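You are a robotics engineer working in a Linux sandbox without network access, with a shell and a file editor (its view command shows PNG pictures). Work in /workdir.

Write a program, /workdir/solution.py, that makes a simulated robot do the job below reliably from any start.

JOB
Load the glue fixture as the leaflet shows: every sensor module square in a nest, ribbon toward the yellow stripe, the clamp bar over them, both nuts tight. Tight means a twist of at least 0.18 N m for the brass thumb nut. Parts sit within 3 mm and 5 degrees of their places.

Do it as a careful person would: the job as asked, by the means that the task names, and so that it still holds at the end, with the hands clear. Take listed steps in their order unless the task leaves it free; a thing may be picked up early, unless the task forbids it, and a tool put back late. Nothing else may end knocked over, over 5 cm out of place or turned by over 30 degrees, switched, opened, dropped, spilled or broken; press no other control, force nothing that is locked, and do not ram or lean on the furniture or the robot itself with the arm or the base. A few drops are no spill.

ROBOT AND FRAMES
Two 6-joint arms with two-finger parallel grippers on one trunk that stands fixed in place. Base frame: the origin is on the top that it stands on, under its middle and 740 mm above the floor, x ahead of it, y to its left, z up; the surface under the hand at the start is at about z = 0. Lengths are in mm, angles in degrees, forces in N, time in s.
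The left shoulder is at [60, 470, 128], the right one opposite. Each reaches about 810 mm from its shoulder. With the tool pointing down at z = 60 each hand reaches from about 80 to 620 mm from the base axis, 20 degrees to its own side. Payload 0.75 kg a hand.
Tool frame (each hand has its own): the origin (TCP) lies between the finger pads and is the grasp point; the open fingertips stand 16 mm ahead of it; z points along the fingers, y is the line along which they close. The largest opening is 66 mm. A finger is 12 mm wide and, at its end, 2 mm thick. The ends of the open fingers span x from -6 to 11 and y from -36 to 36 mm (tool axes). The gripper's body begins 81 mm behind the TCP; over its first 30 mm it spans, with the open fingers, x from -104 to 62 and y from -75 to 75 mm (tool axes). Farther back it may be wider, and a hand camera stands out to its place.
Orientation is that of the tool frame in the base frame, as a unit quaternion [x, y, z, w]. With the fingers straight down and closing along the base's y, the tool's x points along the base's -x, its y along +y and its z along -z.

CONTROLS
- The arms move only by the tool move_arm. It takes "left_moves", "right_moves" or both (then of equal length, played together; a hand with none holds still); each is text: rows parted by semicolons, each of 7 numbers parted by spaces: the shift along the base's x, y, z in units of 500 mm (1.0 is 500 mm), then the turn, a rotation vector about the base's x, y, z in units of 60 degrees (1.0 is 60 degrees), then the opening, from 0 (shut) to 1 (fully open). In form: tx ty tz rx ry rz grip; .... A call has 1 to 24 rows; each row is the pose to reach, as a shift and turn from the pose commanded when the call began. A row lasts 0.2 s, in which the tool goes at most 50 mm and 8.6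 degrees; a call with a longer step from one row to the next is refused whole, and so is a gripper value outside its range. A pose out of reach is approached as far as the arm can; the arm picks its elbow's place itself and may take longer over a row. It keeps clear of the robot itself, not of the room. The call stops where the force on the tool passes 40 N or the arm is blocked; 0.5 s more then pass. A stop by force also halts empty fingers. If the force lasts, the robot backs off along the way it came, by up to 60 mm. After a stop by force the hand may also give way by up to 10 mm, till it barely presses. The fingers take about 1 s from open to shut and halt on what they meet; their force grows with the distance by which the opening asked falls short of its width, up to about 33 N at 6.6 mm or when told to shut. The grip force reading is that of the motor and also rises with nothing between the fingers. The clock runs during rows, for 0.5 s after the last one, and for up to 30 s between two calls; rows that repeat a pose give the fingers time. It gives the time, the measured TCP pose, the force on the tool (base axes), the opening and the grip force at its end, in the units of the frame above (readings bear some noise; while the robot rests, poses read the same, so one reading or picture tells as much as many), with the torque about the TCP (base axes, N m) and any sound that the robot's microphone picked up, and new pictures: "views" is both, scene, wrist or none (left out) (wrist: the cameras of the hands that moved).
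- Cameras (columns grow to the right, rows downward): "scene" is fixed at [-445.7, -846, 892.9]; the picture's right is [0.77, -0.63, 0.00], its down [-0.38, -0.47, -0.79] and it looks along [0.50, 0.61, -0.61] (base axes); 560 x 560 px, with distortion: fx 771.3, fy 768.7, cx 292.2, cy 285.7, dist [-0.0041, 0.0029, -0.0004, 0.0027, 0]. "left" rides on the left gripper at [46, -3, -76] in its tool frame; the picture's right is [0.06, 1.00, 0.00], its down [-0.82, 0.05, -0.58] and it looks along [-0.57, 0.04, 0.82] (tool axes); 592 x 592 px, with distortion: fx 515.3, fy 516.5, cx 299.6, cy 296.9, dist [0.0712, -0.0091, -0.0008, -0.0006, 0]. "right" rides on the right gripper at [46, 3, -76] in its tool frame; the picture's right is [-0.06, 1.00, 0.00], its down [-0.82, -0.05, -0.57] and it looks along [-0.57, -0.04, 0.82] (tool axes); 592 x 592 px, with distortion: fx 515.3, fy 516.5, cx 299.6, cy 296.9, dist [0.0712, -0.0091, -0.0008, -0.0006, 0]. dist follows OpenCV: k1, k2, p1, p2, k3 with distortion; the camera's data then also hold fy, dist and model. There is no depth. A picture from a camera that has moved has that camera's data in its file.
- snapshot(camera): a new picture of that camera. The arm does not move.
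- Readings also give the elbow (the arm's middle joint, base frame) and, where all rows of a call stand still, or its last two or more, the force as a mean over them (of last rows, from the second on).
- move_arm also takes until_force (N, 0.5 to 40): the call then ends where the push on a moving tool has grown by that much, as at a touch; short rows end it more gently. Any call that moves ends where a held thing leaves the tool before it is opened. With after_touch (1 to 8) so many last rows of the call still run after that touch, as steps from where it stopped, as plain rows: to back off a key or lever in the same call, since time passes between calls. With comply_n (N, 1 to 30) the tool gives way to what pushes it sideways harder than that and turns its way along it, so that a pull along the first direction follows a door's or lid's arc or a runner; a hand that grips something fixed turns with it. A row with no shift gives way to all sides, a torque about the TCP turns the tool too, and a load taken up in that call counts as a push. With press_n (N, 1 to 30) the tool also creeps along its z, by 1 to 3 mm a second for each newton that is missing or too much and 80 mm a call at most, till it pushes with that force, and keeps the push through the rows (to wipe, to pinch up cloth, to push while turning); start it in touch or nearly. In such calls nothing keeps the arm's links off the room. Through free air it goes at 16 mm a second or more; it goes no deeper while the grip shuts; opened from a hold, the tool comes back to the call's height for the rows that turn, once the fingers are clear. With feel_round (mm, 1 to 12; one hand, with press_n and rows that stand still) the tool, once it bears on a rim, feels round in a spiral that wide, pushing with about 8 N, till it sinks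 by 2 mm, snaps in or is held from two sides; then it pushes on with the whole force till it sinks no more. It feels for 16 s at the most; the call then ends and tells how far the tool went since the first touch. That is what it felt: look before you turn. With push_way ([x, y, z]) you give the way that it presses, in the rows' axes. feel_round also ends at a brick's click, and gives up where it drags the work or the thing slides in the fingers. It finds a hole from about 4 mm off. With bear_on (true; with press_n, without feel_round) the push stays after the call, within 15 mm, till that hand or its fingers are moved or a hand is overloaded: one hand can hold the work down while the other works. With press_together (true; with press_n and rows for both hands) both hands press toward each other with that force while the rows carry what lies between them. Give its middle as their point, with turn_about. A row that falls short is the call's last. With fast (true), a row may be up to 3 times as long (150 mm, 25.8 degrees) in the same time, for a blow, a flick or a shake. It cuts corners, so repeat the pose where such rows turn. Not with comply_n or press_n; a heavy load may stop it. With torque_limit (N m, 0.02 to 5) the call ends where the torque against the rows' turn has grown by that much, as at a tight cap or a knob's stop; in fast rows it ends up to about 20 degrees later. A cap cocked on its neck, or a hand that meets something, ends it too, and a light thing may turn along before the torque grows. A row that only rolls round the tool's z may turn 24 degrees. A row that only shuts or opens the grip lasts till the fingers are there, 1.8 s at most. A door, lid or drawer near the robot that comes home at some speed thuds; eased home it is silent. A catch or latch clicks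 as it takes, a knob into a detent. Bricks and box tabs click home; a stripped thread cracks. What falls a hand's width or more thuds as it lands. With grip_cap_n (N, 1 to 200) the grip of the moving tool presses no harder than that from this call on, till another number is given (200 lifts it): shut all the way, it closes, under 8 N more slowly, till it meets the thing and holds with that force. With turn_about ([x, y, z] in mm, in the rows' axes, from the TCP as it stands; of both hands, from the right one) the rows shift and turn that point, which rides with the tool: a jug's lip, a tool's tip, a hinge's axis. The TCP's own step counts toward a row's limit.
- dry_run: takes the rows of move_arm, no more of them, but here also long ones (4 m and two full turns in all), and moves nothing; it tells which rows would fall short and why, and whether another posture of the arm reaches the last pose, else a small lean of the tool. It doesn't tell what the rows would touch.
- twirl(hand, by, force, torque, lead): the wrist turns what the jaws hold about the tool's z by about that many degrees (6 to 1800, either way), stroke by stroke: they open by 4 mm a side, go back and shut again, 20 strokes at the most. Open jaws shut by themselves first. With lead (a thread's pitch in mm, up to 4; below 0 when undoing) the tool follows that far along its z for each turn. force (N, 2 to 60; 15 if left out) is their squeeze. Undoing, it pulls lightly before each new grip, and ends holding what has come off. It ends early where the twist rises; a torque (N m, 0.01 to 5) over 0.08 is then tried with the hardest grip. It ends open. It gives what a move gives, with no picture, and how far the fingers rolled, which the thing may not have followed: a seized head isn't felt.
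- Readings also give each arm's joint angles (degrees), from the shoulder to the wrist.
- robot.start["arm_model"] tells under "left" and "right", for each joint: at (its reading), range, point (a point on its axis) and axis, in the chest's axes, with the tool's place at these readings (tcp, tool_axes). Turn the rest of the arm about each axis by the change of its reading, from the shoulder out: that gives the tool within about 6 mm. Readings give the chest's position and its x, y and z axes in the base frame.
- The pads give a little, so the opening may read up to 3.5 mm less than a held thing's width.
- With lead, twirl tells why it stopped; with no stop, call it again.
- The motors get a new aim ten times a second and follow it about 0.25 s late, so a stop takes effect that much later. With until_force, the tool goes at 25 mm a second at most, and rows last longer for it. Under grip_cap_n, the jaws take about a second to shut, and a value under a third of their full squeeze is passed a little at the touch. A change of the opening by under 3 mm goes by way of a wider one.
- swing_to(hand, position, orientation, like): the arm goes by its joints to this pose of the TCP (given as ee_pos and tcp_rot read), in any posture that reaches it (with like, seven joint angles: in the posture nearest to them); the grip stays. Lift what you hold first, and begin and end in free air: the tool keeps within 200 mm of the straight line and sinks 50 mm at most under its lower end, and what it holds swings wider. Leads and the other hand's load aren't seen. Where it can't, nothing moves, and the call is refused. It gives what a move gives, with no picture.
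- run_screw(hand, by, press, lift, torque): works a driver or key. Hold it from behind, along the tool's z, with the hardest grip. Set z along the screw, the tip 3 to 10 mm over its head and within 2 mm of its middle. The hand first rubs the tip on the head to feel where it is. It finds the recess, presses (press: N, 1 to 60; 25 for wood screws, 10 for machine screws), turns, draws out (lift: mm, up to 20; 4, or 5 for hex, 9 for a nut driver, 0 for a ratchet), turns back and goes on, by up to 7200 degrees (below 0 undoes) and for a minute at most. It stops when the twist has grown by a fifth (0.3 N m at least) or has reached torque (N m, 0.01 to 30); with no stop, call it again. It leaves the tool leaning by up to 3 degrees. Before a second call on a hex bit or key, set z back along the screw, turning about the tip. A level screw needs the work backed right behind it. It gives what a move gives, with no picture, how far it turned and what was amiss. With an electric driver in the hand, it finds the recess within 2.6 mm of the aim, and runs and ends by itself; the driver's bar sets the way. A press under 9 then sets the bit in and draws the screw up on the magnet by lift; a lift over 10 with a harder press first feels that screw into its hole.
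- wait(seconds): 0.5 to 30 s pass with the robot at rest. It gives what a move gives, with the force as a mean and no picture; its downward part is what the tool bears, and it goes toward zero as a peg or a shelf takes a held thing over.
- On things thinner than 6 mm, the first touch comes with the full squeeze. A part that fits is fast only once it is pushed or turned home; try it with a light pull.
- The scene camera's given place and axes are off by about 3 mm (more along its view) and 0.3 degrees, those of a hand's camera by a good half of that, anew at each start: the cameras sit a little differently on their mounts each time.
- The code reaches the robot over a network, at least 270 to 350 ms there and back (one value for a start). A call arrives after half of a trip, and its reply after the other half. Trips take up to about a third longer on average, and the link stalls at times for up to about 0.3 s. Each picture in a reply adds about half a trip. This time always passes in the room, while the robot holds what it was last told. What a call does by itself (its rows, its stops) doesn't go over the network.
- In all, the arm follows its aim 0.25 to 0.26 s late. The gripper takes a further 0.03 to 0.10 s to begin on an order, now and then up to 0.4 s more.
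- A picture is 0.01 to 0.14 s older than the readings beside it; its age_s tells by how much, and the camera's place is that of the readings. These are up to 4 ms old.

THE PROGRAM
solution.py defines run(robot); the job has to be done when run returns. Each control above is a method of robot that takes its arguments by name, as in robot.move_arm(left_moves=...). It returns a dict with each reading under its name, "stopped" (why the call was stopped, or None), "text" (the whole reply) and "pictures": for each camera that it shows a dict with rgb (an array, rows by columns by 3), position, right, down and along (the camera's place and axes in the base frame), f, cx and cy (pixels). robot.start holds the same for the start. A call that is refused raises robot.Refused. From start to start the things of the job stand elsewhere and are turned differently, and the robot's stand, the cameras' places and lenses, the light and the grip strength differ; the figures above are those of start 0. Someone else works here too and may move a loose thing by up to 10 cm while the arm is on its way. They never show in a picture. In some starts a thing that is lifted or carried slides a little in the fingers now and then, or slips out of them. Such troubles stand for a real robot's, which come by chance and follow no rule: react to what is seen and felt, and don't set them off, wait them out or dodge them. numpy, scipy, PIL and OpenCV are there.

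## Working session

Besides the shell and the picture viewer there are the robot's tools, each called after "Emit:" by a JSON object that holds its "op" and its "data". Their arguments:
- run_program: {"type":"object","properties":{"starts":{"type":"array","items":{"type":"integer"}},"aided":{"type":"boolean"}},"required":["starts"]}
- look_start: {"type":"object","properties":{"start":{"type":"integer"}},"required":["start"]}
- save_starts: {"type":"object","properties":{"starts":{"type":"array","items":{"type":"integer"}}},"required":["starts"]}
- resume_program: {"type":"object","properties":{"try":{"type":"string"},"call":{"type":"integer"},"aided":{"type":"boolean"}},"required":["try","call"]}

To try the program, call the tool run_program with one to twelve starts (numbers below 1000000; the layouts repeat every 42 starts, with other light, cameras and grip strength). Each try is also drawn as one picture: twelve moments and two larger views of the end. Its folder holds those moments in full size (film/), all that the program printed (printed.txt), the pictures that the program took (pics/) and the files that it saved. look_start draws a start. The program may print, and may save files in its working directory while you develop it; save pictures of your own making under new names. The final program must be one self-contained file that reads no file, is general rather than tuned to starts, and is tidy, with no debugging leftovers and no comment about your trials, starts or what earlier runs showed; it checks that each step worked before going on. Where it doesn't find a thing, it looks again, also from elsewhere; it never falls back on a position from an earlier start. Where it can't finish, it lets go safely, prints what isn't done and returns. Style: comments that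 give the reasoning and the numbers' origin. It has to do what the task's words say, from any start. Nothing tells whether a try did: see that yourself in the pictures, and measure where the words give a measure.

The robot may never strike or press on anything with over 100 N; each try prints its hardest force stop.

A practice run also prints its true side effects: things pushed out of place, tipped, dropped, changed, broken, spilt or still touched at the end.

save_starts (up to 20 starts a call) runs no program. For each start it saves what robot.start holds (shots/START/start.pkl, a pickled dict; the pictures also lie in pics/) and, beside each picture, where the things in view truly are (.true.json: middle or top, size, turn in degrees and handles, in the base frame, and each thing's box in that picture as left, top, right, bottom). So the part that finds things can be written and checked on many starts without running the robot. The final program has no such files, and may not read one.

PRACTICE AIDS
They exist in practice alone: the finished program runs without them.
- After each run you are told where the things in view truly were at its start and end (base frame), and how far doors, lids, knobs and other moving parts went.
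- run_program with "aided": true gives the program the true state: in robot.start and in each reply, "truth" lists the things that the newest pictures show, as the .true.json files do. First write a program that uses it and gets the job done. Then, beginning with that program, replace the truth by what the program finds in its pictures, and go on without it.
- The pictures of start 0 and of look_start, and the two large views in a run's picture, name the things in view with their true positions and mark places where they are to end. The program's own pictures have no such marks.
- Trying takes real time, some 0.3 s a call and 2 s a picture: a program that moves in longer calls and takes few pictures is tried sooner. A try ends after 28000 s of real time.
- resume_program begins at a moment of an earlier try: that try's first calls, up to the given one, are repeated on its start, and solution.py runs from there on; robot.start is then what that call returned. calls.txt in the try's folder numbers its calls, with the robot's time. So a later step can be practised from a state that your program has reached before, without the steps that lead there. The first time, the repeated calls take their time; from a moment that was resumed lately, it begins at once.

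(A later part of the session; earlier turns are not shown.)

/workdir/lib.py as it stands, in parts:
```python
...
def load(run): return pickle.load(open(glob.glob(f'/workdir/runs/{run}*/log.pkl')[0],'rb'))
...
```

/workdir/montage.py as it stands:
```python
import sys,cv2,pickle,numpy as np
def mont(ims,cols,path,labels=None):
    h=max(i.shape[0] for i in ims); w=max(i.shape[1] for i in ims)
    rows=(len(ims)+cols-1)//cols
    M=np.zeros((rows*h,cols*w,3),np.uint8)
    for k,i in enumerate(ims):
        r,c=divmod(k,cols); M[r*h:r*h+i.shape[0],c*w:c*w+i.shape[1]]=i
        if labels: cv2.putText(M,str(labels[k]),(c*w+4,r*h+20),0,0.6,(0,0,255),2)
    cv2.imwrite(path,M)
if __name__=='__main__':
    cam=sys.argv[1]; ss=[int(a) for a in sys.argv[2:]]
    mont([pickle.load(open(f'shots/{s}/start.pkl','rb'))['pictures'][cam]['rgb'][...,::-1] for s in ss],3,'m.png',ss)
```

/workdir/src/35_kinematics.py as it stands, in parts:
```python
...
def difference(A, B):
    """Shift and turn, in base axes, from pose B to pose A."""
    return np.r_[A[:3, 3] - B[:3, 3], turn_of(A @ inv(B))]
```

```bash
cd /workdir && python -c "import matplotlib; print(matplotlib.__version__)"; cat > t8.py <<'E'
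from lib import *
L=pickle.load(open(f'runs/008_start0/log.pkl','rb'))
q0=L[2]['qc']
for r in L: print('%-7s'%r['tag'],'%.1f'%r['t'],'cmd',r['qc']-q0,'q',r['q']-q0,'q-cmd',r['q']-r['qc'])
E
python t8.py | cut -c1-170 | head -135
```

```text
        4.0 cmd [ -2.29 -11.72 -10.3   -0.    22.02  -2.29] q [ -2.06 -11.68 -10.28  -0.23  22.24  -2.2 ] q-cmd [ 0.23  0.04  0.02 -0.23  0.22  0.09]
go      5.7 cmd [0. 0. 0. 0. 0. 0.] q [ 0.16 -0.56 -0.03 -0.38  0.23  0.49] q-cmd [ 0.16 -0.56 -0.03 -0.38  0.23  0.49]
wait    7.5 cmd [0. 0. 0. 0. 0. 0.] q [ 0.15 -0.53  0.1  -0.38  0.07  0.48] q-cmd [ 0.15 -0.53  0.1  -0.38  0.07  0.48]
wait    11.3 cmd [0. 0. 0. 0. 0. 0.] q [ 0.07 -0.41  0.1  -0.19  0.14  0.35] q-cmd [ 0.07 -0.41  0.1  -0.19  0.14  0.35]
st0.1   12.4 cmd [0.1 0.1 0.1 0.1 0.1 0.1] q [ 0.13 -0.49  0.38 -0.19 -0.07  0.41] q-cmd [ 0.03 -0.59  0.28 -0.29 -0.17  0.31]
st0.1   13.4 cmd [0.2 0.2 0.2 0.2 0.2 0.2] q [ 0.24 -0.3   0.35 -0.34  0.2   0.56] q-cmd [ 0.04 -0.5   0.15 -0.54 -0.    0.36]
st0.1   14.5 cmd [0.3 0.3 0.3 0.3 0.3 0.3] q [ 0.38 -0.31  0.7  -0.3   0.12  0.69] q-cmd [ 0.08 -0.61  0.4  -0.6  -0.18  0.39]
st0.1   15.6 cmd [0.4 0.4 0.4 0.4 0.4 0.4] q [ 0.41 -0.27  0.71 -0.07  0.14  0.77] q-cmd [ 0.01 -0.67  0.31 -0.47 -0.26  0.37]
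st0.1   16.6 cmd [0.5 0.5 0.5 0.5 0.5 0.5] q [ 0.55 -0.17  0.8  -0.03  0.2   0.9 ] q-cmd [ 0.05 -0.67  0.3  -0.53 -0.3   0.4 ]
st0.1   17.7 cmd [0.6 0.6 0.6 0.6 0.6 0.6] q [ 0.66 -0.09  0.87  0.05  0.19  0.87] q-cmd [ 0.06 -0.69  0.27 -0.55 -0.41  0.27]
st0.1   18.9 cmd [0.7 0.7 0.7 0.7 0.7 0.7] q [0.68 0.31 1.02 0.11 0.62 1.  ] q-cmd [-0.02 -0.39  0.32 -0.59 -0.08  0.3 ]
st0.1   19.9 cmd [0.8 0.8 0.8 0.8 0.8 0.8] q [0.83 0.32 1.07 0.3  0.74 1.09] q-cmd [ 0.03 -0.48  0.27 -0.5  -0.06  0.29]
st0.1   21.0 cmd [0.9 0.9 0.9 0.9 0.9 0.9] q [0.81 0.27 1.23 0.41 0.67 1.04] q-cmd [-0.09 -0.63  0.33 -0.49 -0.23  0.14]
st0.1   22.1 cmd [1. 1. 1. 1. 1. 1.] q [1.03 0.34 1.22 0.43 0.98 1.14] q-cmd [ 0.03 -0.66  0.22 -0.57 -0.02  0.14]
st0.1   23.2 cmd [1.1 1.1 1.1 1.1 1.1 1.1] q [1.12 0.29 1.33 0.43 0.91 1.23] q-cmd [ 0.02 -0.81  0.23 -0.67 -0.19  0.13]
st0.1   24.4 cmd [1.2 1.2 1.2 1.2 1.2 1.2] q [1.22 0.83 1.32 0.53 1.24 1.29] q-cmd [ 0.02 -0.37  0.12 -0.67  0.04  0.09]
st0.1   25.5 cmd [1.3 1.3 1.3 1.3 1.3 1.3] q [1.28 0.81 1.75 0.88 0.94 1.37] q-cmd [-0.02 -0.49  0.45 -0.42 -0.36  0.07]
st0.1   26.5 cmd [1.4 1.4 1.4 1.4 1.4 1.4] q [1.3  0.87 1.7  0.96 1.07 1.37] q-cmd [-0.1  -0.53  0.3  -0.44 -0.33 -0.03]
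st0.1   27.6 cmd [1.5 1.5 1.5 1.5 1.5 1.5] q [1.37 0.89 1.72 1.01 1.28 1.43] q-cmd [-0.13 -0.61  0.22 -0.49 -0.22 -0.07]
st0.1   28.6 cmd [1.6 1.6 1.6 1.6 1.6 1.6] q [1.54 0.81 1.96 1.04 1.11 2.05] q-cmd [-0.06 -0.79  0.36 -0.56 -0.49  0.45]
st0.1   29.6 cmd [1.7 1.7 1.7 1.7 1.7 1.7] q [1.79 1.01 2.22 1.01 1.59 2.3 ] q-cmd [ 0.09 -0.69  0.52 -0.69 -0.11  0.6 ]
st0.1   30.6 cmd [1.8 1.8 1.8 1.8 1.8 1.8] q [1.89 1.13 2.12 1.1  1.72 2.26] q-cmd [ 0.09 -0.67  0.32 -0.7  -0.08  0.46]
st0.1   31.7 cmd [1.9 1.9 1.9 1.9 1.9 1.9] q [1.92 1.14 2.13 1.33 1.77 2.34] q-cmd [ 0.02 -0.76  0.23 -0.57 -0.13  0.44]
st0.1   32.8 cmd [2. 2. 2. 2. 2. 2.] q [2.08 1.23 2.3  1.36 1.87 2.49] q-cmd [ 0.08 -0.77  0.3  -0.64 -0.13  0.49]
wait    34.6 cmd [2. 2. 2. 2. 2. 2.] q [2.08 1.2  2.39 1.36 1.79 2.49] q-cmd [ 0.08 -0.8   0.39 -0.64 -0.21  0.49]
st0.1   35.7 cmd [1.9 1.9 1.9 1.9 1.9 1.9] q [2.03 1.28 2.4  1.44 1.85 2.42] q-cmd [ 0.13 -0.62  0.5  -0.46 -0.05  0.52]
st0.1   36.8 cmd [1.8 1.8 1.8 1.8 1.8 1.8] q [2.02 1.3  2.4  1.43 1.84 2.3 ] q-cmd [ 0.22 -0.5   0.6  -0.37  0.04  0.5 ]
st0.1   37.8 cmd [1.7 1.7 1.7 1.7 1.7 1.7] q [2.06 1.29 2.43 1.32 1.78 2.37] q-cmd [ 0.36 -0.41  0.73 -0.38  0.08  0.67]
st0.1   38.8 cmd [1.6 1.6 1.6 1.6 1.6 1.6] q [1.84 1.3  2.39 1.29 1.46 2.15] q-cmd [ 0.24 -0.3   0.79 -0.31 -0.14  0.55]
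st0.1   39.9 cmd [1.5 1.5 1.5 1.5 1.5 1.5] q [1.69 1.28 2.4  1.27 1.47 2.  ] q-cmd [ 0.19 -0.22  0.9  -0.23 -0.03  0.5 ]
st0.1   40.9 cmd [1.4 1.4 1.4 1.4 1.4 1.4] q [1.65 1.28 2.35 1.04 1.45 1.92] q-cmd [ 0.25 -0.12  0.95 -0.36  0.05  0.52]
st0.1   42.0 cmd [1.3 1.3 1.3 1.3 1.3 1.3] q [1.64 1.26 2.23 0.99 1.34 1.93] q-cmd [ 0.34 -0.04  0.93 -0.31  0.04  0.63]
st0.1   43.1 cmd [1.2 1.2 1.2 1.2 1.2 1.2] q [1.59 1.27 2.19 0.94 1.12 1.89] q-cmd [ 0.39  0.07  0.99 -0.26 -0.08  0.69]
st0.1   44.1 cmd [1.1 1.1 1.1 1.1 1.1 1.1] q [1.55 1.3  2.06 0.94 1.22 1.85] q-cmd [ 0.45  0.2   0.96 -0.16  0.12  0.75]
st0.1   45.1 cmd [1. 1. 1. 1. 1. 1.] q [1.48 1.31 1.86 0.74 1.24 1.84] q-cmd [ 0.48  0.31  0.86 -0.26  0.24  0.84]
st0.1   46.2 cmd [0.9 0.9 0.9 0.9 0.9 0.9] q [1.37 1.16 1.66 0.63 1.08 1.3 ] q-cmd [ 0.47  0.26  0.76 -0.27  0.18  0.4 ]
st0.1   47.3 cmd [0.8 0.8 0.8 0.8 0.8 0.8] q [1.31 1.21 1.54 0.43 0.98 1.3 ] q-cmd [ 0.51  0.41  0.74 -0.37  0.18  0.5 ]
st0.1   48.3 cmd [0.7 0.7 0.7 0.7 0.7 0.7] q [1.28 1.16 1.42 0.24 0.97 1.32] q-cmd [ 0.58  0.46  0.72 -0.46  0.27  0.62]
st0.1   49.3 cmd [0.6 0.6 0.6 0.6 0.6 0.6] q [0.92 1.13 1.41 0.32 0.68 0.94] q-cmd [ 0.32  0.53  0.81 -0.28  0.08  0.34]
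st0.1   50.4 cmd [0.5 0.5 0.5 0.5 0.5 0.5] q [ 0.89  1.15  1.27 -0.07  0.44  0.91] q-cmd [ 0.39  0.65  0.77 -0.57 -0.06  0.41]
st0.1   51.4 cmd [0.4 0.4 0.4 0.4 0.4 0.4] q [ 0.91  1.16  1.2  -0.18  0.46  0.97] q-cmd [ 0.51  0.76  0.8  -0.58  0.06  0.57]
st0.1   52.4 cmd [0.3 0.3 0.3 0.3 0.3 0.3] q [ 0.57  0.98  1.12 -0.13  0.15  0.61] q-cmd [ 0.27  0.68  0.82 -0.43 -0.15  0.31]
st0.1   53.5 cmd [0.2 0.2 0.2 0.2 0.2 0.2] q [ 0.58  0.87  1.14 -0.17 -0.01  0.75] q-cmd [ 0.38  0.67  0.94 -0.37 -0.21  0.55]
st0.1   54.7 cmd [0.1 0.1 0.1 0.1 0.1 0.1] q [ 0.44  0.73  0.98 -0.14 -0.19  0.59] q-cmd [ 0.34  0.63  0.88 -0.24 -0.29  0.49]
st0.1   55.7 cmd [ 0. -0.  0.  0.  0.  0.] q [ 0.41  0.75  0.85 -0.32  0.1   0.62] q-cmd [ 0.41  0.75  0.85 -0.32  0.1   0.62]
st0.1   56.7 cmd [-0.1 -0.1 -0.1 -0.1 -0.1 -0.1] q [ 0.21  0.65  0.85 -0.33 -0.15  0.53] q-cmd [ 0.31  0.75  0.95 -0.23 -0.05  0.63]
st0.1   57.8 cmd [-0.2 -0.2 -0.2 -0.2 -0.2 -0.2] q [ 0.22  0.57  0.72 -0.37 -0.2   0.56] q-cmd [ 0.42  0.77  0.92 -0.17 -0.    0.76]
st0.1   58.9 cmd [-0.3 -0.3 -0.3 -0.3 -0.3 -0.3] q [ 0.15  0.46  0.73 -0.68 -0.32  0.46] q-cmd [ 0.45  0.76  1.03 -0.38 -0.02  0.76]
st0.1   60.0 cmd [-0.4 -0.4 -0.4 -0.4 -0.4 -0.4] q [-0.02  0.37  0.52 -0.68 -0.37  0.28] q-cmd [ 0.38  0.77  0.92 -0.28  0.03  0.68]
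st0.1   61.1 cmd [-0.5 -0.5 -0.5 -0.5 -0.5 -0.5] q [-0.12  0.27  0.36 -0.68 -0.49  0.18] q-cmd [ 0.38  0.77  0.86 -0.18  0.01  0.68]
st0.1   62.1 cmd [-0.6 -0.6 -0.6 -0.6 -0.6 -0.6] q [-0.23  0.15  0.43 -1.02 -0.55  0.06] q-cmd [ 0.37  0.75  1.03 -0.42  0.05  0.66]
st0.1   63.2 cmd [-0.7 -0.7 -0.7 -0.7 -0.7 -0.7] q [-0.2   0.04  0.46 -1.13 -0.87  0.12] q-cmd [ 0.5   0.74  1.16 -0.43 -0.17  0.82]
st0.1   64.3 cmd [-0.8 -0.8 -0.8 -0.8 -0.8 -0.8] q [-0.41 -0.03  0.21 -1.13 -0.91 -0.09] q-cmd [ 0.39  0.77  1.01 -0.33 -0.11  0.71]
st0.1   65.3 cmd [-0.9 -0.9 -0.9 -0.9 -0.9 -0.9] q [-0.54  0.01 -0.07 -1.09 -0.78 -0.24] q-cmd [ 0.36  0.91  0.83 -0.19  0.12  0.66]
st0.1   66.3 cmd [-1. -1. -1. -1. -1. -1.] q [-0.59 -0.16 -0.05 -1.42 -1.11 -0.31] q-cmd [ 0.41  0.84  0.95 -0.42 -0.11  0.69]
st0.1   67.3 cmd [-1.1 -1.1 -1.1 -1.1 -1.1 -1.1] q [-0.77 -0.34 -0.09 -1.37 -1.36 -0.61] q-cmd [ 0.33  0.76  1.01 -0.27 -0.26  0.49]
st0.1   68.4 cmd [-1.2 -1.2 -1.2 -1.2 -1.2 -1.2] q [-0.85 -0.36 -0.22 -1.6  -1.28 -0.63] q-cmd [ 0.35  0.84  0.98 -0.4  -0.08  0.57]
st0.1   69.5 cmd [-1.3 -1.3 -1.3 -1.3 -1.3 -1.3] q [-0.9  -0.63 -0.2  -1.62 -1.66 -0.79] q-cmd [ 0.4   0.67  1.1  -0.32 -0.36  0.51]
st0.1   70.5 cmd [-1.4 -1.4 -1.4 -1.4 -1.4 -1.4] q [-0.99 -0.7  -0.14 -1.73 -1.68 -0.84] q-cmd [ 0.41  0.7   1.26 -0.33 -0.28  0.56]
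st0.1   71.6 cmd [-1.5 -1.5 -1.5 -1.5 -1.5 -1.5] q [-1.02 -0.75 -0.4  -2.03 -1.61 -0.8 ] q-cmd [ 0.48  0.75  1.1  -0.53 -0.11  0.7 ]
st0.1   72.6 cmd [-1.6 -1.6 -1.6 -1.6 -1.6 -1.6] q [-1.17 -0.71 -0.61 -1.98 -1.55 -0.96] q-cmd [ 0.43  0.89  0.99 -0.38  0.05  0.64]
st0.1   73.6 cmd [-1.7 -1.7 -1.7 -1.7 -1.7 -1.7] q [-1.33 -0.83 -0.68 -2.   -1.62 -1.12] q-cmd [ 0.37  0.87  1.02 -0.3   0.08  0.58]
st0.1   74.6 cmd [-1.8 -1.8 -1.8 -1.8 -1.8 -1.8] q [-1.52 -0.86 -1.01 -1.98 -1.63 -1.33] q-cmd [ 0.28  0.94  0.79 -0.18  0.17  0.47]
st0.1   75.8 cmd [-1.9 -1.9 -1.9 -1.9 -1.9 -1.9] q [-1.51 -0.87 -1.28 -2.28 -1.56 -1.24] q-cmd [ 0.39  1.03  0.62 -0.38  0.34  0.66]
st0.1   76.9 cmd [-2. -2. -2. -2. -2. -2.] q [-1.67 -1.29 -1.22 -2.16 -2.15 -1.54] q-cmd [ 0.33  0.71  0.78 -0.16 -0.15  0.46]
wait    78.7 cmd [-2. -2. -2. -2. -2. -2.] q [-1.66 -1.33 -1.24 -2.28 -2.14 -1.39] q-cmd [ 0.34  0.67  0.76 -0.28 -0.14  0.61]
st0.1   79.9 cmd [-1.9 -1.9 -1.9 -1.9 -1.9 -1.9] q [-1.7  -1.39 -1.17 -2.2  -2.36 -1.45] q-cmd [ 0.2   0.51  0.73 -0.3  -0.46  0.45]
st0.1   81.0 cmd [-1.8 -1.8 -1.8 -1.8 -1.8 -1.8] q [-1.71 -1.41 -1.16 -2.19 -2.35 -1.45] q-cmd [ 0.09  0.39  0.64 -0.39 -0.55  0.35]
st0.1   82.1 cmd [-1.7 -1.7 -1.7 -1.7 -1.7 -1.7] q [-1.57 -1.45 -1.12 -2.21 -1.98 -1.32] q-cmd [ 0.13  0.25  0.58 -0.51 -0.28  0.38]
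st0.1   83.2 cmd [-1.6 -1.6 -1.6 -1.6 -1.6 -1.6] q [-1.52 -1.45 -1.09 -2.11 -1.97 -1.3 ] q-cmd [ 0.08  0.15  0.51 -0.51 -0.37  0.3 ]
st0.1   84.2 cmd [-1.5 -1.5 -1.5 -1.5 -1.5 -1.5] q [-1.4  -1.49 -1.04 -2.12 -1.97 -1.06] q-cmd [ 0.1   0.01  0.46 -0.62 -0.47  0.44]
st0.1   85.3 cmd [-1.4 -1.4 -1.4 -1.4 -1.4 -1.4] q [-1.3  -1.48 -1.04 -2.09 -1.73 -0.97] q-cmd [ 0.1  -0.08  0.36 -0.69 -0.33  0.43]
st0.1   86.4 cmd [-1.3 -1.3 -1.3 -1.3 -1.3 -1.3] q [-1.09 -1.5  -0.97 -2.15 -1.66 -0.86] q-cmd [ 0.21 -0.2   0.33 -0.85 -0.36  0.44]
st0.1   87.5 cmd [-1.2 -1.2 -1.2 -1.2 -1.2 -1.2] q [-1.07 -1.42 -0.97 -1.82 -1.27 -0.71] q-cmd [ 0.13 -0.22  0.23 -0.62 -0.07  0.49]
st0.1   88.5 cmd [-1.1 -1.1 -1.1 -1.1 -1.1 -1.1] q [-1.09 -1.48 -0.49 -1.63 -1.5  -0.87] q-cmd [ 0.01 -0.38  0.61 -0.53 -0.4   0.23]
st0.1   89.5 cmd [-1. -1. -1. -1. -1. -1.] q [-0.92 -1.46 -0.47 -1.68 -1.44 -0.81] q-cmd [ 0.08 -0.46  0.53 -0.68 -0.44  0.19]
st0.1   90.5 cmd [-0.9 -0.9 -0.9 -0.9 -0.9 -0.9] q [-0.88 -1.41 -0.53 -1.42 -1.08 -0.73] q-cmd [ 0.02 -0.51  0.37 -0.52 -0.18  0.17]
st0.1   91.5 cmd [-0.8 -0.8 -0.8 -0.8 -0.8 -0.8] q [-0.82 -1.4  -0.48 -1.24 -0.96 -0.61] q-cmd [-0.02 -0.6   0.32 -0.44 -0.16  0.19]
st0.1   92.6 cmd [-0.7 -0.7 -0.7 -0.7 -0.7 -0.7] q [-0.85 -1.31 -0.54 -1.05 -0.8  -0.8 ] q-cmd [-0.15 -0.61  0.16 -0.35 -0.1  -0.1 ]
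st0.1   93.6 cmd [-0.6 -0.6 -0.6 -0.6 -0.6 -0.6] q [-0.55 -1.34 -0.25 -1.14 -0.85 -0.59] q-cmd [ 0.05 -0.74  0.35 -0.54 -0.25  0.01]
st0.1   94.7 cmd [-0.5 -0.5 -0.5 -0.5 -0.5 -0.5] q [-0.43 -1.12 -0.14 -1.11 -0.92 -0.35] q-cmd [ 0.07 -0.62  0.36 -0.61 -0.42  0.15]
st0.1   95.8 cmd [-0.4 -0.4 -0.4 -0.4 -0.4 -0.4] q [-0.25 -1.02  0.05 -1.01 -0.81 -0.2 ] q-cmd [ 0.15 -0.62  0.45 -0.61 -0.41  0.2 ]
st0.1   96.9 cmd [-0.3 -0.3 -0.3 -0.3 -0.3 -0.3] q [-0.25 -0.79  0.06 -0.71 -0.47 -0.17] q-cmd [ 0.05 -0.49  0.36 -0.41 -0.17  0.13]
st0.1   97.9 cmd [-0.2 -0.2 -0.2 -0.2 -0.2 -0.2] q [-0.12 -0.76  0.22 -0.75 -0.55 -0.03] q-cmd [ 0.08 -0.56  0.42 -0.55 -0.35  0.17]
st0.1   98.9 cmd [-0.1 -0.1 -0.1 -0.1 -0.1 -0.1] q [-0.17 -0.82  0.37 -0.41 -0.53 -0.17] q-cmd [-0.07 -0.72  0.47 -0.31 -0.43 -0.07]
st0.1   99.9 cmd [ 0. -0.  0.  0.  0.  0.] q [ 0.02 -0.67  0.39 -0.45 -0.23  0.03] q-cmd [ 0.02 -0.67  0.39 -0.45 -0.23  0.03]
wait    101.8 cmd [ 0. -0.  0.  0.  0.  0.] q [ 0.04 -0.62  0.39 -0.49 -0.17  0.06] q-cmd [ 0.04 -0.62  0.39 -0.49 -0.17  0.06]
st0.25  102.9 cmd [0.25 0.25 0.25 0.25 0.25 0.25] q [ 0.41 -0.5   0.49 -0.45 -0.13  0.42] q-cmd [ 0.16 -0.75  0.24 -0.7  -0.38  0.17]
st0.25  104.0 cmd [0.5 0.5 0.5 0.5 0.5 0.5] q [ 0.47 -0.04  0.65 -0.1   0.44  0.96] q-cmd [-0.03 -0.54  0.15 -0.6  -0.06  0.46]
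st0.25  105.0 cmd [0.75 0.75 0.75 0.75 0.75 0.75] q [ 0.9   0.09  0.94 -0.01  0.53  1.25] q-cmd [ 0.15 -0.66  0.19 -0.76 -0.22  0.5 ]
st0.25  106.0 cmd [1. 1. 1. 1. 1. 1.] q [1.09 0.25 1.21 0.27 0.77 1.24] q-cmd [ 0.09 -0.75  0.21 -0.73 -0.23  0.24]
st0.25  107.1 cmd [1.25 1.25 1.25 1.25 1.25 1.25] q [1.48 0.4  1.69 0.38 0.66 1.6 ] q-cmd [ 0.23 -0.85  0.44 -0.87 -0.59  0.35]
st0.25  108.1 cmd [1.5 1.5 1.5 1.5 1.5 1.5] q [1.61 0.8  1.59 0.92 1.46 2.03] q-cmd [ 0.11 -0.7   0.09 -0.58 -0.04  0.53]
st0.25  109.2 cmd [1.75 1.75 1.75 1.75 1.75 1.75] q [1.8  1.03 1.89 1.11 1.59 2.17] q-cmd [ 0.05 -0.72  0.14 -0.64 -0.16  0.42]
st0.25  110.2 cmd [2. 2. 2. 2. 2. 2.] q [2.09 1.28 2.27 1.27 1.71 2.29] q-cmd [ 0.09 -0.72  0.27 -0.73 -0.29  0.29]
st0.25  111.3 cmd [2.25 2.25 2.25 2.25 2.25 2.25] q [2.38 1.49 2.45 1.48 1.95 2.52] q-cmd [ 0.13 -0.76  0.2  -0.77 -0.3   0.27]
st0.25  112.3 cmd [2.5 2.5 2.5 2.5 2.5 2.5] q [2.52 1.78 2.69 1.93 2.48 2.87] q-cmd [ 0.02 -0.72  0.19 -0.57 -0.02  0.37]
wait    114.2 cmd [2.5 2.5 2.5 2.5 2.5 2.5] q [2.56 1.81 2.73 1.91 2.52 2.92] q-cmd [ 0.06 -0.69  0.23 -0.59  0.02  0.42]
st0.25  115.2 cmd [2.25 2.25 2.25 2.25 2.25 2.25] q [2.54 1.89 2.67 1.91 2.5  2.91] q-cmd [ 0.29 -0.36  0.42 -0.34  0.25  0.66]
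st0.25  116.3 cmd [2. 2. 2. 2. 2. 2.] q [2.22 1.84 2.75 1.82 2.23 2.61] q-cmd [ 0.22 -0.16  0.75 -0.18  0.23  0.61]
st0.25  117.3 cmd [1.75 1.75 1.75 1.75 1.75 1.75] q [2.05 1.86 2.66 1.43 1.86 2.2 ] q-cmd [ 0.3   0.11  0.91 -0.32  0.11  0.45]
st0.25  118.4 cmd [1.5 1.5 1.5 1.5 1.5 1.5] q [1.91 1.81 2.51 0.9  1.67 1.99] q-cmd [ 0.41  0.31  1.01 -0.6   0.17  0.49]
st0.25  119.4 cmd [1.25 1.25 1.25 1.25 1.25 1.25] q [1.62 1.84 2.17 0.89 1.51 1.81] q-cmd [ 0.37  0.59  0.92 -0.36  0.26  0.56]
st0.25  120.5 cmd [1. 1. 1. 1. 1. 1.] q [1.39 1.71 2.18 0.62 0.85 1.55] q-cmd [ 0.39  0.71  1.18 -0.38 -0.15  0.55]
st0.25  121.5 cmd [0.75 0.75 0.75 0.75 0.75 0.75] q [1.24 1.46 1.94 0.29 0.76 1.5 ] q-cmd [ 0.49  0.71  1.19 -0.46  0.01  0.75]
st0.25  122.5 cmd [0.5 0.5 0.5 0.5 0.5 0.5] q [0.85 1.4  1.34 0.06 0.52 1.17] q-cmd [ 0.35  0.9   0.84 -0.44  0.02  0.67]
st0.25  123.5 cmd [0.25 0.25 0.25 0.25 0.25 0.25] q [ 0.54  1.03  1.29 -0.23  0.26  0.95] q-cmd [ 0.29  0.78  1.04 -0.48  0.01  0.7 ]
st0.25  124.6 cmd [ 0. -0.  0.  0.  0.  0.] q [ 0.37  0.72  1.23 -0.4  -0.03  0.37] q-cmd [ 0.37  0.72  1.23 -0.4  -0.03  0.37]
st0.25  125.7 cmd [-0.25 -0.25 -0.25 -0.25 -0.25 -0.25] q [ 0.2   0.56  1.   -0.71 -0.22  0.41] q-cmd [ 0.45  0.81  1.25 -0.46  0.03  0.66]
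st0.25  126.9 cmd [-0.5 -0.5 -0.5 -0.5 -0.5 -0.5] q [-0.11  0.38  0.4  -0.91 -0.34  0.26] q-cmd [ 0.39  0.88  0.9  -0.41  0.16  0.76]
st0.25  128.0 cmd [-0.75 -0.75 -0.75 -0.75 -0.75 -0.75] q [-0.26 -0.06  0.5  -1.02 -1.13  0.15] q-cmd [ 0.49  0.69  1.25 -0.27 -0.38  0.9 ]
st0.25  129.1 cmd [-1. -1. -1. -1. -1. -1.] q [-0.65 -0.13  0.   -1.16 -1.22 -0.67] q-cmd [ 0.35  0.87  1.   -0.16 -0.22  0.33]
st0.25  130.2 cmd [-1.25 -1.25 -1.25 -1.25 -1.25 -1.25] q [-0.89 -0.27 -0.23 -1.59 -1.38 -0.9 ] q-cmd [ 0.36  0.98  1.02 -0.34 -0.13  0.35]
st0.25  131.2 cmd [-1.5 -1.5 -1.5 -1.5 -1.5 -1.5] q [-1.2  -0.44 -0.55 -1.76 -1.44 -1.17] q-cmd [ 0.3   1.06  0.95 -0.26  0.06  0.33]
st0.25  132.3 cmd [-1.75 -1.75 -1.75 -1.75 -1.75 -1.75] q [-1.5  -0.69 -0.77 -2.03 -1.92 -1.28] q-cmd [ 0.25  1.06  0.98 -0.28 -0.17  0.47]
st0.25  133.3 cmd [-2. -2. -2. -2. -2. -2.] q [-1.69 -1.08 -0.96 -2.15 -2.01 -1.44] q-cmd [ 0.31  0.92  1.04 -0.15 -0.01  0.56]
st0.25  134.4 cmd [-2.25 -2.25 -2.25 -2.25 -2.25 -2.25] q [-1.92 -1.28 -1.19 -2.49 -2.31 -1.58] q-cmd [ 0.33  0.97  1.06 -0.24 -0.06  0.67]
st0.25  135.4 cmd [-2.5 -2.5 -2.5 -2.5 -2.5 -2.5] q [-2.09 -1.57 -1.49 -2.6  -2.38 -1.62] q-cmd [ 0.41  0.93  1.01 -0.1   0.12  0.88]
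wait    137.2 cmd [-2.5 -2.5 -2.5 -2.5 -2.5 -2.5] q [-2.08 -1.57 -1.65 -2.71 -2.27 -1.59] q-cmd [ 0.42  0.93  0.85 -0.21  0.23  0.91]
st0.25  138.3 cmd [-2.25 -2.25 -2.25 -2.25 -2.25 -2.25] q [-2.07 -1.66 -1.58 -2.74 -2.51 -1.68] q-cmd [ 0.18  0.59  0.67 -0.49 -0.26  0.57]
st0.25  139.4 cmd [-2. -2. -2. -2. -2. -2.] q [-2.06 -1.69 -1.56 -2.47 -2.53 -1.74] q-cmd [-0.06  0.31  0.44 -0.47 -0.53  0.26]
st0.25  140.4 cmd [-1.75 -1.75 -1.75 -1.75 -1.75 -1.75] q [-1.59 -1.72 -1.45 -2.53 -2.21 -1.26] q-cmd [ 0.16  0.03  0.3  -0.78 -0.46  0.49]
st0.25  141.4 cmd [-1.5 -1.5 -1.5 -1.5 -1.5 -1.5] q [-1.44 -1.63 -1.56 -2.14 -1.57 -1.23] q-cmd [ 0.06 -0.13 -0.06 -0.64 -0.07  0.27]
st0.25  142.4 cmd [-1.25 -1.25 -1.25 -1.25 -1.25 -1.25] q [-1.24 -1.68 -0.86 -1.87 -1.63 -1.08] q-cmd [ 0.01 -0.43  0.39 -0.62 -0.38  0.17]
st0.25  143.5 cmd [-1. -1. -1. -1. -1. -1.] q [-0.91 -1.59 -0.48 -1.68 -1.29 -0.81] q-cmd [ 0.09 -0.59  0.52 -0.68 -0.29  0.19]
st0.25  144.5 cmd [-0.75 -0.75 -0.75 -0.75 -0.75 -0.75] q [-0.77 -1.52 -0.1  -1.31 -1.37 -0.76] q-cmd [-0.02 -0.77  0.65 -0.56 -0.62 -0.01]
st0.25  145.6 cmd [-0.5 -0.5 -0.5 -0.5 -0.5 -0.5] q [-0.41 -1.27 -0.03 -1.19 -1.03 -0.09] q-cmd [ 0.09 -0.77  0.47 -0.69 -0.53  0.41]
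st0.25  146.6 cmd [-0.25 -0.25 -0.25 -0.25 -0.25 -0.25] q [-0.09 -0.85 -0.09 -0.98 -0.58  0.29] q-cmd [ 0.16 -0.6   0.16 -0.73 -0.33  0.54]
st0.25  147.6 cmd [ 0. -0.  0.  0.  0.  0.] q [ 0.04 -0.68  0.24 -0.57 -0.46  0.31] q-cmd [ 0.04 -0.68  0.24 -0.57 -0.46  0.31]
wait    149.5 cmd [ 0. -0.  0.  0.  0.  0.] q [ 0.12 -0.69  0.36 -0.61 -0.47  0.4 ] q-cmd [ 0.12 -0.69  0.36 -0.61 -0.47  0.4 ]
dither  154.1 cmd [ 0.04 -0.04  0.19  0.03 -0.16  0.11] q [ 0.35  0.11  1.13 -0.45 -0.29  0.48] q-cmd [ 0.32  0.15  0.93 -0.48 -0.13  0.37]
dither  158.8 cmd [ 0.39  0.28 -0.21 -0.38 -0.19  0.01] q [ 0.64  0.28  0.42 -0.75 -0.34  0.51] q-cmd [ 0.25  0.    0.63 -0.37 -0.15  0.5 ]
dither  163.4 cmd [-0.7  -0.07 -0.37 -0.22 -0.16 -0.09] q [-0.58 -0.15  0.45 -0.53 -0.59  0.02] q-cmd [ 0.12 -0.08  0.82 -0.31 -0.43  0.12]
dither  168.1 cmd [ 0.12  0.31 -0.04  0.41 -0.2   0.11] q [ 0.38  0.2   0.87  0.08 -0.56  0.7 ] q-cmd [ 0.26 -0.11  0.91 -0.33 -0.36  0.6 ]
dither  172.8 cmd [ 0.27  0.03 -0.22 -0.28 -0.14  0.07] q [ 0.4   0.1   0.77 -0.71 -0.24  0.6 ] q-cmd [ 0.13  0.07  0.99 -0.44 -0.11  0.54]Traceback (most recent call last):
  File "<string>", line 1, in <module>
    import matplotlib; print(matplotlib.__version__)
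    ^^^^^^^^^^^^^^^^^
ModuleNotFoundError: No module named 'matplotlib'
```

```bash
cd /workdir && cat > t8.py <<'E'
from lib import *
for s in (0,1,5):
    L=pickle.load(open(f'runs/008_start{s}/log.pkl','rb'))
    for tag in ('dither','runup','runup2'):
        E=np.array([r['q']-r['qc'] for r in L if r['tag']==tag]); C=np.array([difference(r['read'],r['cmd']) for r in L if r['tag']==tag])
        print(s,tag,'mean',E.mean(0),'sd',E.std(0),'cart',C.mean(0),C.std(0))
    R=[r for r in L if r['tag']=='rand']
    if s==0:
      for a,b in zip(R,R[1:]): print('sent',b['qc']-a['qc'],'moved',b['q']-a['q'],'err',b['q']-b['qc'], np.array(b['joints'])[[0,1,3,4,5,6]]-b['q'])
E
python t8.py | cut -c1-200
```

```text
0 dither mean [ 0.2  -0.01  0.82 -0.39 -0.23  0.4 ] sd [0.09 0.12 0.12 0.05 0.15 0.15] cart [-1.23  3.04 -4.08  0.67 -0.18  0.09] [0.65 0.68 1.02 0.25 0.05 0.13]
0 runup mean [ 0.07 -0.72  0.31 -0.58 -0.23  0.32] sd [0.06 0.16 0.25 0.13 0.26 0.15] cart [ 1.18  0.91  4.03 -0.44 -0.73  0.09] [0.4  0.53 0.8  0.18 0.09 0.16]
0 runup2 mean [ 0.05 -0.74  0.56 -0.49 -0.66  0.12] sd [0.12 0.18 0.27 0.05 0.16 0.14] cart [ 1.1   0.6   2.94 -0.65 -0.71 -0.07] [0.82 1.06 1.16 0.15 0.08 0.11]
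sent [-0.36  0.27  0.63 -0.24  0.48 -1.54] moved [ 0.03 -0.09  0.1  -0.18  0.17 -0.95] err [ 0.3  -0.07  0.34 -0.26 -0.35  0.49] [ 0.01  0.06 -0.08  0.06 -0.03 -0.06]
sent [ 0.35 -0.11 -0.2  -1.13  0.31  0.71] moved [-0.05  0.06 -0.09 -1.09  0.28  0.24] err [-0.1   0.11  0.46 -0.22 -0.39  0.02] [-0.04 -0.    0.    0.06 -0.11 -0.01]
sent [-0.5  -0.08  1.8   1.41 -0.26 -0.71] moved [-0.24 -0.13  1.63  1.27 -0.12 -0.58] err [ 0.15  0.06  0.28 -0.36 -0.26  0.15] [ 0.    0.13 -0.12 -0.01  0.11 -0.02]
sent [ 1.31  0.69 -0.45  0.06  0.5   1.11] moved [ 0.98 -0.02  0.   -0.02  0.13  0.87] err [-0.17 -0.65  0.74 -0.43 -0.63 -0.09] [ 0.02  0.14 -0.13  0.01  0.09  0.  ]
sent [-0.62 -0.64 -1.52  0.59 -1.71 -0.37] moved [-0.18  0.08 -0.95  0.47 -1.27  0.26] err [ 0.27  0.08  1.31 -0.55 -0.19  0.53] [-0.    0.06 -0.08  0.13 -0.04 -0.16]
sent [-0.49 -0.53  1.25 -0.74  0.9   0.46] moved [-0.53 -0.08 -0.15 -0.44  1.17 -0.06] err [ 0.23  0.53 -0.09 -0.26  0.07  0.01] [ 0.03  0.13 -0.13 -0.02 -0.   -0.09]
sent [-0.16  1.46 -0.16 -0.16 -0.9  -1.1 ] moved [-0.15  0.07  0.39 -0.04 -1.08 -0.6 ] err [ 0.24 -0.85  0.46 -0.13 -0.1   0.52] [ 0.08  0.06 -0.02  0.01 -0.12 -0.1 ]
sent [ 0.94 -0.86 -0.38  1.27  0.4   0.43] moved [ 0.74  0.03 -0.03  0.9   0.29  0.37] err [ 0.04  0.04  0.81 -0.5  -0.21  0.45] [ 0.04  0.03  0.01  0.01 -0.11 -0.06]
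sent [-0.94  0.38 -0.23 -1.35 -0.19  0.79] moved [-0.71 -0.08  0.05 -1.02 -0.29  0.39] err [ 0.27 -0.42  1.09 -0.16 -0.31  0.05] [-0.05  0.11 -0.14  0.03  0.08 -0.15]
sent [ 0.77 -0.64  0.5  -0.41  0.68  0.39] moved [ 0.41  0.02 -0.04 -0.49  0.36  0.55] err [-0.08  0.23  0.55 -0.25 -0.62  0.21] [ 0.03  0.1  -0.1   0.13  0.02 -0.11]
sent [-0.4   1.67 -0.57  1.12  0.17 -0.49] moved [-0.02  0.71 -0.02  0.62  0.46 -0.31] err [ 0.31 -0.73  1.09 -0.76 -0.33  0.39] [ 0.05  0.08 -0.07  0.01 -0.05 -0.1 ]
sent [-0.09 -1.72 -0.05  1.49  0.07 -1.55] moved [-0.07 -0.15 -0.07  1.39  0.17 -1.04] err [ 0.32  0.85  1.08 -0.86 -0.22  0.91] [ 0.02  0.13 -0.11  0.12 -0.02 -0.06]
sent [-0.38  0.74  0.22 -1.02  0.65  1.12] moved [-0.46 -0.01 -0.09 -0.23  0.76  0.41] err [ 0.25  0.09  0.76 -0.06 -0.11  0.2 ] [-0.02  0.14 -0.01 -0.05  0.02  0.03]
sent [ 0.11 -1.01 -0.12 -1.7   0.12  1.05] moved [-0.02 -0.24  0.01 -1.69  0.05  0.79] err [ 0.12  0.86  0.89 -0.05 -0.18 -0.06] [-0.    0.08 -0.12 -0.07 -0.03  0.04]
sent [-0.47 -0.11 -0.64  0.31 -2.59 -1.64] moved [-0.13 -0.3  -0.27 -0.23 -2.41 -0.96] err [ 0.46  0.67  1.26 -0.59 -0.01  0.62] [-0.07  0.08 -0.05  0.07 -0.12 -0.1 ]
sent [1.53 0.5  1.57 0.28 2.92 0.8 ] moved [ 1.14 -0.04  0.58  0.2   2.56  0.37] err [ 0.07  0.13  0.27 -0.67 -0.37  0.19] [-0.01  0.12 -0.13  0.07  0.02  0.03]
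sent [-1.01  1.74 -0.71 -0.44 -0.94 -0.14] moved [-0.8   0.81  0.09 -0.02 -0.91 -0.1 ] err [ 0.27 -0.8   1.06 -0.25 -0.34  0.23] [-0.01  0.11 -0.12 -0.02  0.03  0.02]
sent [ 0.87 -2.08  0.68  1.24 -0.52  0.12] moved [ 0.59 -0.47 -0.03  1.14 -0.23  0.26] err [-0.    0.81  0.36 -0.35 -0.05  0.38] [-0.    0.08 -0.09  0.04 -0.04  0.06]
sent [-1.14  1.96 -0.91 -0.78 -0.24 -0.31] moved [-0.84  0.45 -0.03 -0.61 -0.49 -0.2 ] err [ 0.29 -0.7   1.23 -0.18 -0.3   0.48] [ 0.04  0.04 -0.06 -0.05 -0.06 -0.14]
sent [ 0.49 -0.95  0.06  0.16 -0.21 -0.29] moved [ 0.28 -0.08 -0.08 -0.15 -0.13 -0.25] err [ 0.08  0.17  1.1  -0.49 -0.22  0.52] [-0.04  0.12 -0.18  0.01  0.08  0.01]
sent [ 1.66  0.16 -0.1  -0.69  0.26  0.48] moved [ 1.54  0.05 -0.14 -0.3   0.24  0.02] err [-0.04  0.06  1.06 -0.1  -0.24  0.06] [ 0.02  0.06 -0.14  0.1   0.03 -0.01]
sent [-1.63 -1.07 -0.3   1.66  0.86 -0.21] moved [-1.31 -0.5  -0.03  1.02  0.48  0.11] err [ 0.28  0.63  1.33 -0.74 -0.61  0.38] [ 0.03  0.16 -0.11  0.08  0.05 -0.12]
sent [-0.15  0.13 -0.99 -0.78 -0.91 -0.38] moved [-0.14 -0.08 -1.22 -0.42 -0.4  -0.14] err [ 0.29  0.42  1.1  -0.37 -0.1   0.62] [ 0.07  0.14 -0.19  0.    0.05  0.02]
sent [-0.25  0.76  1.06 -0.93  1.03  1.05] moved [-0.26  0.    0.49 -0.83  0.46  0.66] err [ 0.29 -0.33  0.53 -0.27 -0.67  0.22] [-0.07  0.14 -0.18  0.13  0.1  -0.04]
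sent [-0.19 -0.1   0.53  1.04 -1.14  0.05] moved [-0.19  0.08  0.05  0.83 -0.35  0.04] err [ 0.28 -0.15  0.05 -0.48  0.12  0.21] [ 0.03  0.05 -0.03  0.    0.05 -0.07]
sent [ 1.3   0.04  0.51 -2.44  0.91 -0.52] moved [ 0.95 -0.03  0.92 -2.18  0.36 -0.38] err [-0.06 -0.23  0.46 -0.22 -0.43  0.35] [ 0.08  0.09 -0.04 -0.01 -0.02  0.1 ]
sent [-0.81 -0.76 -0.3   2.51 -0.31 -0.26] moved [-0.31 -0.03  0.01  2.08  0.18 -0.1 ] err [ 0.44  0.51  0.77 -0.66  0.06  0.51] [-0.01  0.11 -0.05  0.01 -0.09 -0.  ]
sent [ 0.83 -0.28  0.58 -0.14 -0.32  0.1 ] moved [ 0.49 -0.13  0.26 -0.04 -0.74  0.16] err [ 0.1   0.66  0.44 -0.56 -0.35  0.57] [-0.1   0.14 -0.11  0.15 -0.06 -0.16]
sent [-1.29  1.07 -0.41 -0.44 -0.18  0.36] moved [-1.25 -0.04  0.03  0.04 -0.1  -0.12] err [ 0.13 -0.45  0.88 -0.08 -0.27  0.09] [-0.05  0.09 -0.14  0.02  0.04 -0.04]
sent [ 1.13 -0.47  0.04  0.11  0.7  -0.36] moved [ 0.97  0.02  0.03 -0.15  0.03  0.1 ] err [-0.02  0.04  0.86 -0.34 -0.94  0.55] [-0.02  0.07 -0.06  0.17  0.01 -0.14]
sent [-0.4  -0.84  0.14  0.09  0.17 -0.03] moved [-0.12 -0.17  0.08  0.    0.45 -0.24] err [ 0.26  0.71  0.81 -0.43 -0.67  0.34] [ 0.    0.13 -0.14  0.06  0.06 -0.1 ]
sent [ 0.02  0.26  0.33 -0.88 -0.84  0.35] moved [-0.03 -0.04  0.02 -0.42 -0.23 -0.03] err [ 0.21  0.42  0.5   0.04 -0.07 -0.03] [ 0.04  0.17 -0.16 -0.02 -0.   -0.08]
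sent [ 0.69  0.81 -0.86  0.17  0.51 -0.15] moved [ 0.46  0.02 -0.04 -0.23 -0.04  0.18] err [-0.02 -0.38  1.32 -0.35 -0.61  0.3 ] [-0.02  0.15 -0.12  0.01  0.04 -0.05]
sent [ 0.14  0.21 -0.77  2.07 -0.12 -0.52] moved [ 0.1   0.05 -1.1   1.81  0.53 -0.3 ] err [-0.06 -0.53  0.98 -0.62  0.04  0.51] [-0.02  0.1  -0.11 -0.   -0.09  0.05]
sent [-0.13 -0.4   0.7  -1.08  0.74  1.12] moved [ 0.02  0.06 -0.13 -0.63  0.84  0.53] err [ 0.09 -0.07  0.16 -0.16  0.13 -0.07] [-0.04  0.04  0.01  0.03 -0.13 -0.09]
sent [-1.71  1.23  0.79 -0.36 -1.   -1.18] moved [-1.43  0.51  0.83 -0.58 -1.16 -0.58] err [ 0.37 -0.79  0.2  -0.38 -0.04  0.53] [-0.01  0.13 -0.12  0.01 -0.06 -0.11]
sent [ 0.9  -1.59 -1.03  0.71  0.71  0.34] moved [ 0.67  0.01 -0.43  0.27  0.75  0.47] err [ 0.14  0.81  0.79 -0.82  0.01  0.66] [ 0.02  0.12 -0.09  0.13 -0.12 -0.08]
sent [ 0.37  1.21 -0.2  -0.85  0.35  0.67] moved [ 0.2   0.03 -0.36 -0.41  0.45  0.31] err [-0.03 -0.37  0.63 -0.38  0.11  0.3 ] [-0.08  0.09 -0.02  0.14 -0.06 -0.1 ]
sent [-0.3  -0.12  0.   -0.53 -1.09 -0.36] moved [-0.01 -0.01 -0.04 -0.39 -1.39 -0.24] err [ 0.27 -0.26  0.58 -0.25 -0.2   0.42] [-0.07  0.1  -0.08  0.14 -0.07 -0.06]
1 dither mean [ 0.34  0.23  0.58 -0.63  0.19  0.46] sd [0.04 0.11 0.12 0.04 0.11 0.06] cart [-1.63  3.3  -4.69  1.15 -0.26 -0.05] [0.27 0.29 0.65 0.1  0.06 0.07]
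1 runup mean [ 0.18 -0.41  0.25 -0.8  -0.14  0.41] sd [0.08 0.08 0.12 0.08 0.2  0.16] cart [ 1.06  0.96  1.94 -0.05 -0.83  0.01] [0.56 0.26 0.45 0.16 0.09 0.17]
1 runup2 mean [ 0.25 -0.34  0.05 -0.81 -0.07  0.45] sd [0.05 0.1  0.08 0.11 0.08 0.16] cart [ 0.8   0.18  2.4  -0.09 -0.86 -0.02] [0.17 0.29 0.52 0.11 0.1  0.11]
5 dither mean [ 0.41  0.51  0.1  -0.87  0.58  0.53] sd [0.11 0.15 0.17 0.09 0.13 0.11] cart [-1.07  2.46 -4.38  1.39 -0.43 -0.12] [0.89 0.67 1.05 0.18 0.13 0.13]
5 runup mean [ 0.2  -0.24 -0.13 -1.06  0.22  0.41] sd [0.06 0.1  0.14 0.11 0.16 0.17] cart [ 1.89  0.67  2.52  0.18 -1.01 -0.08] [0.64 0.38 0.51 0.14 0.11 0.17]
5 runup2 mean [ 0.42 -0.13 -0.26 -0.98  0.22  0.47] sd [0.07 0.21 0.26 0.18 0.16 0.06] cart [ 0.27 -0.51  2.3   0.14 -0.95 -0.21] [0.55 0.96 0.75 0.14 0.18 0.13]
```

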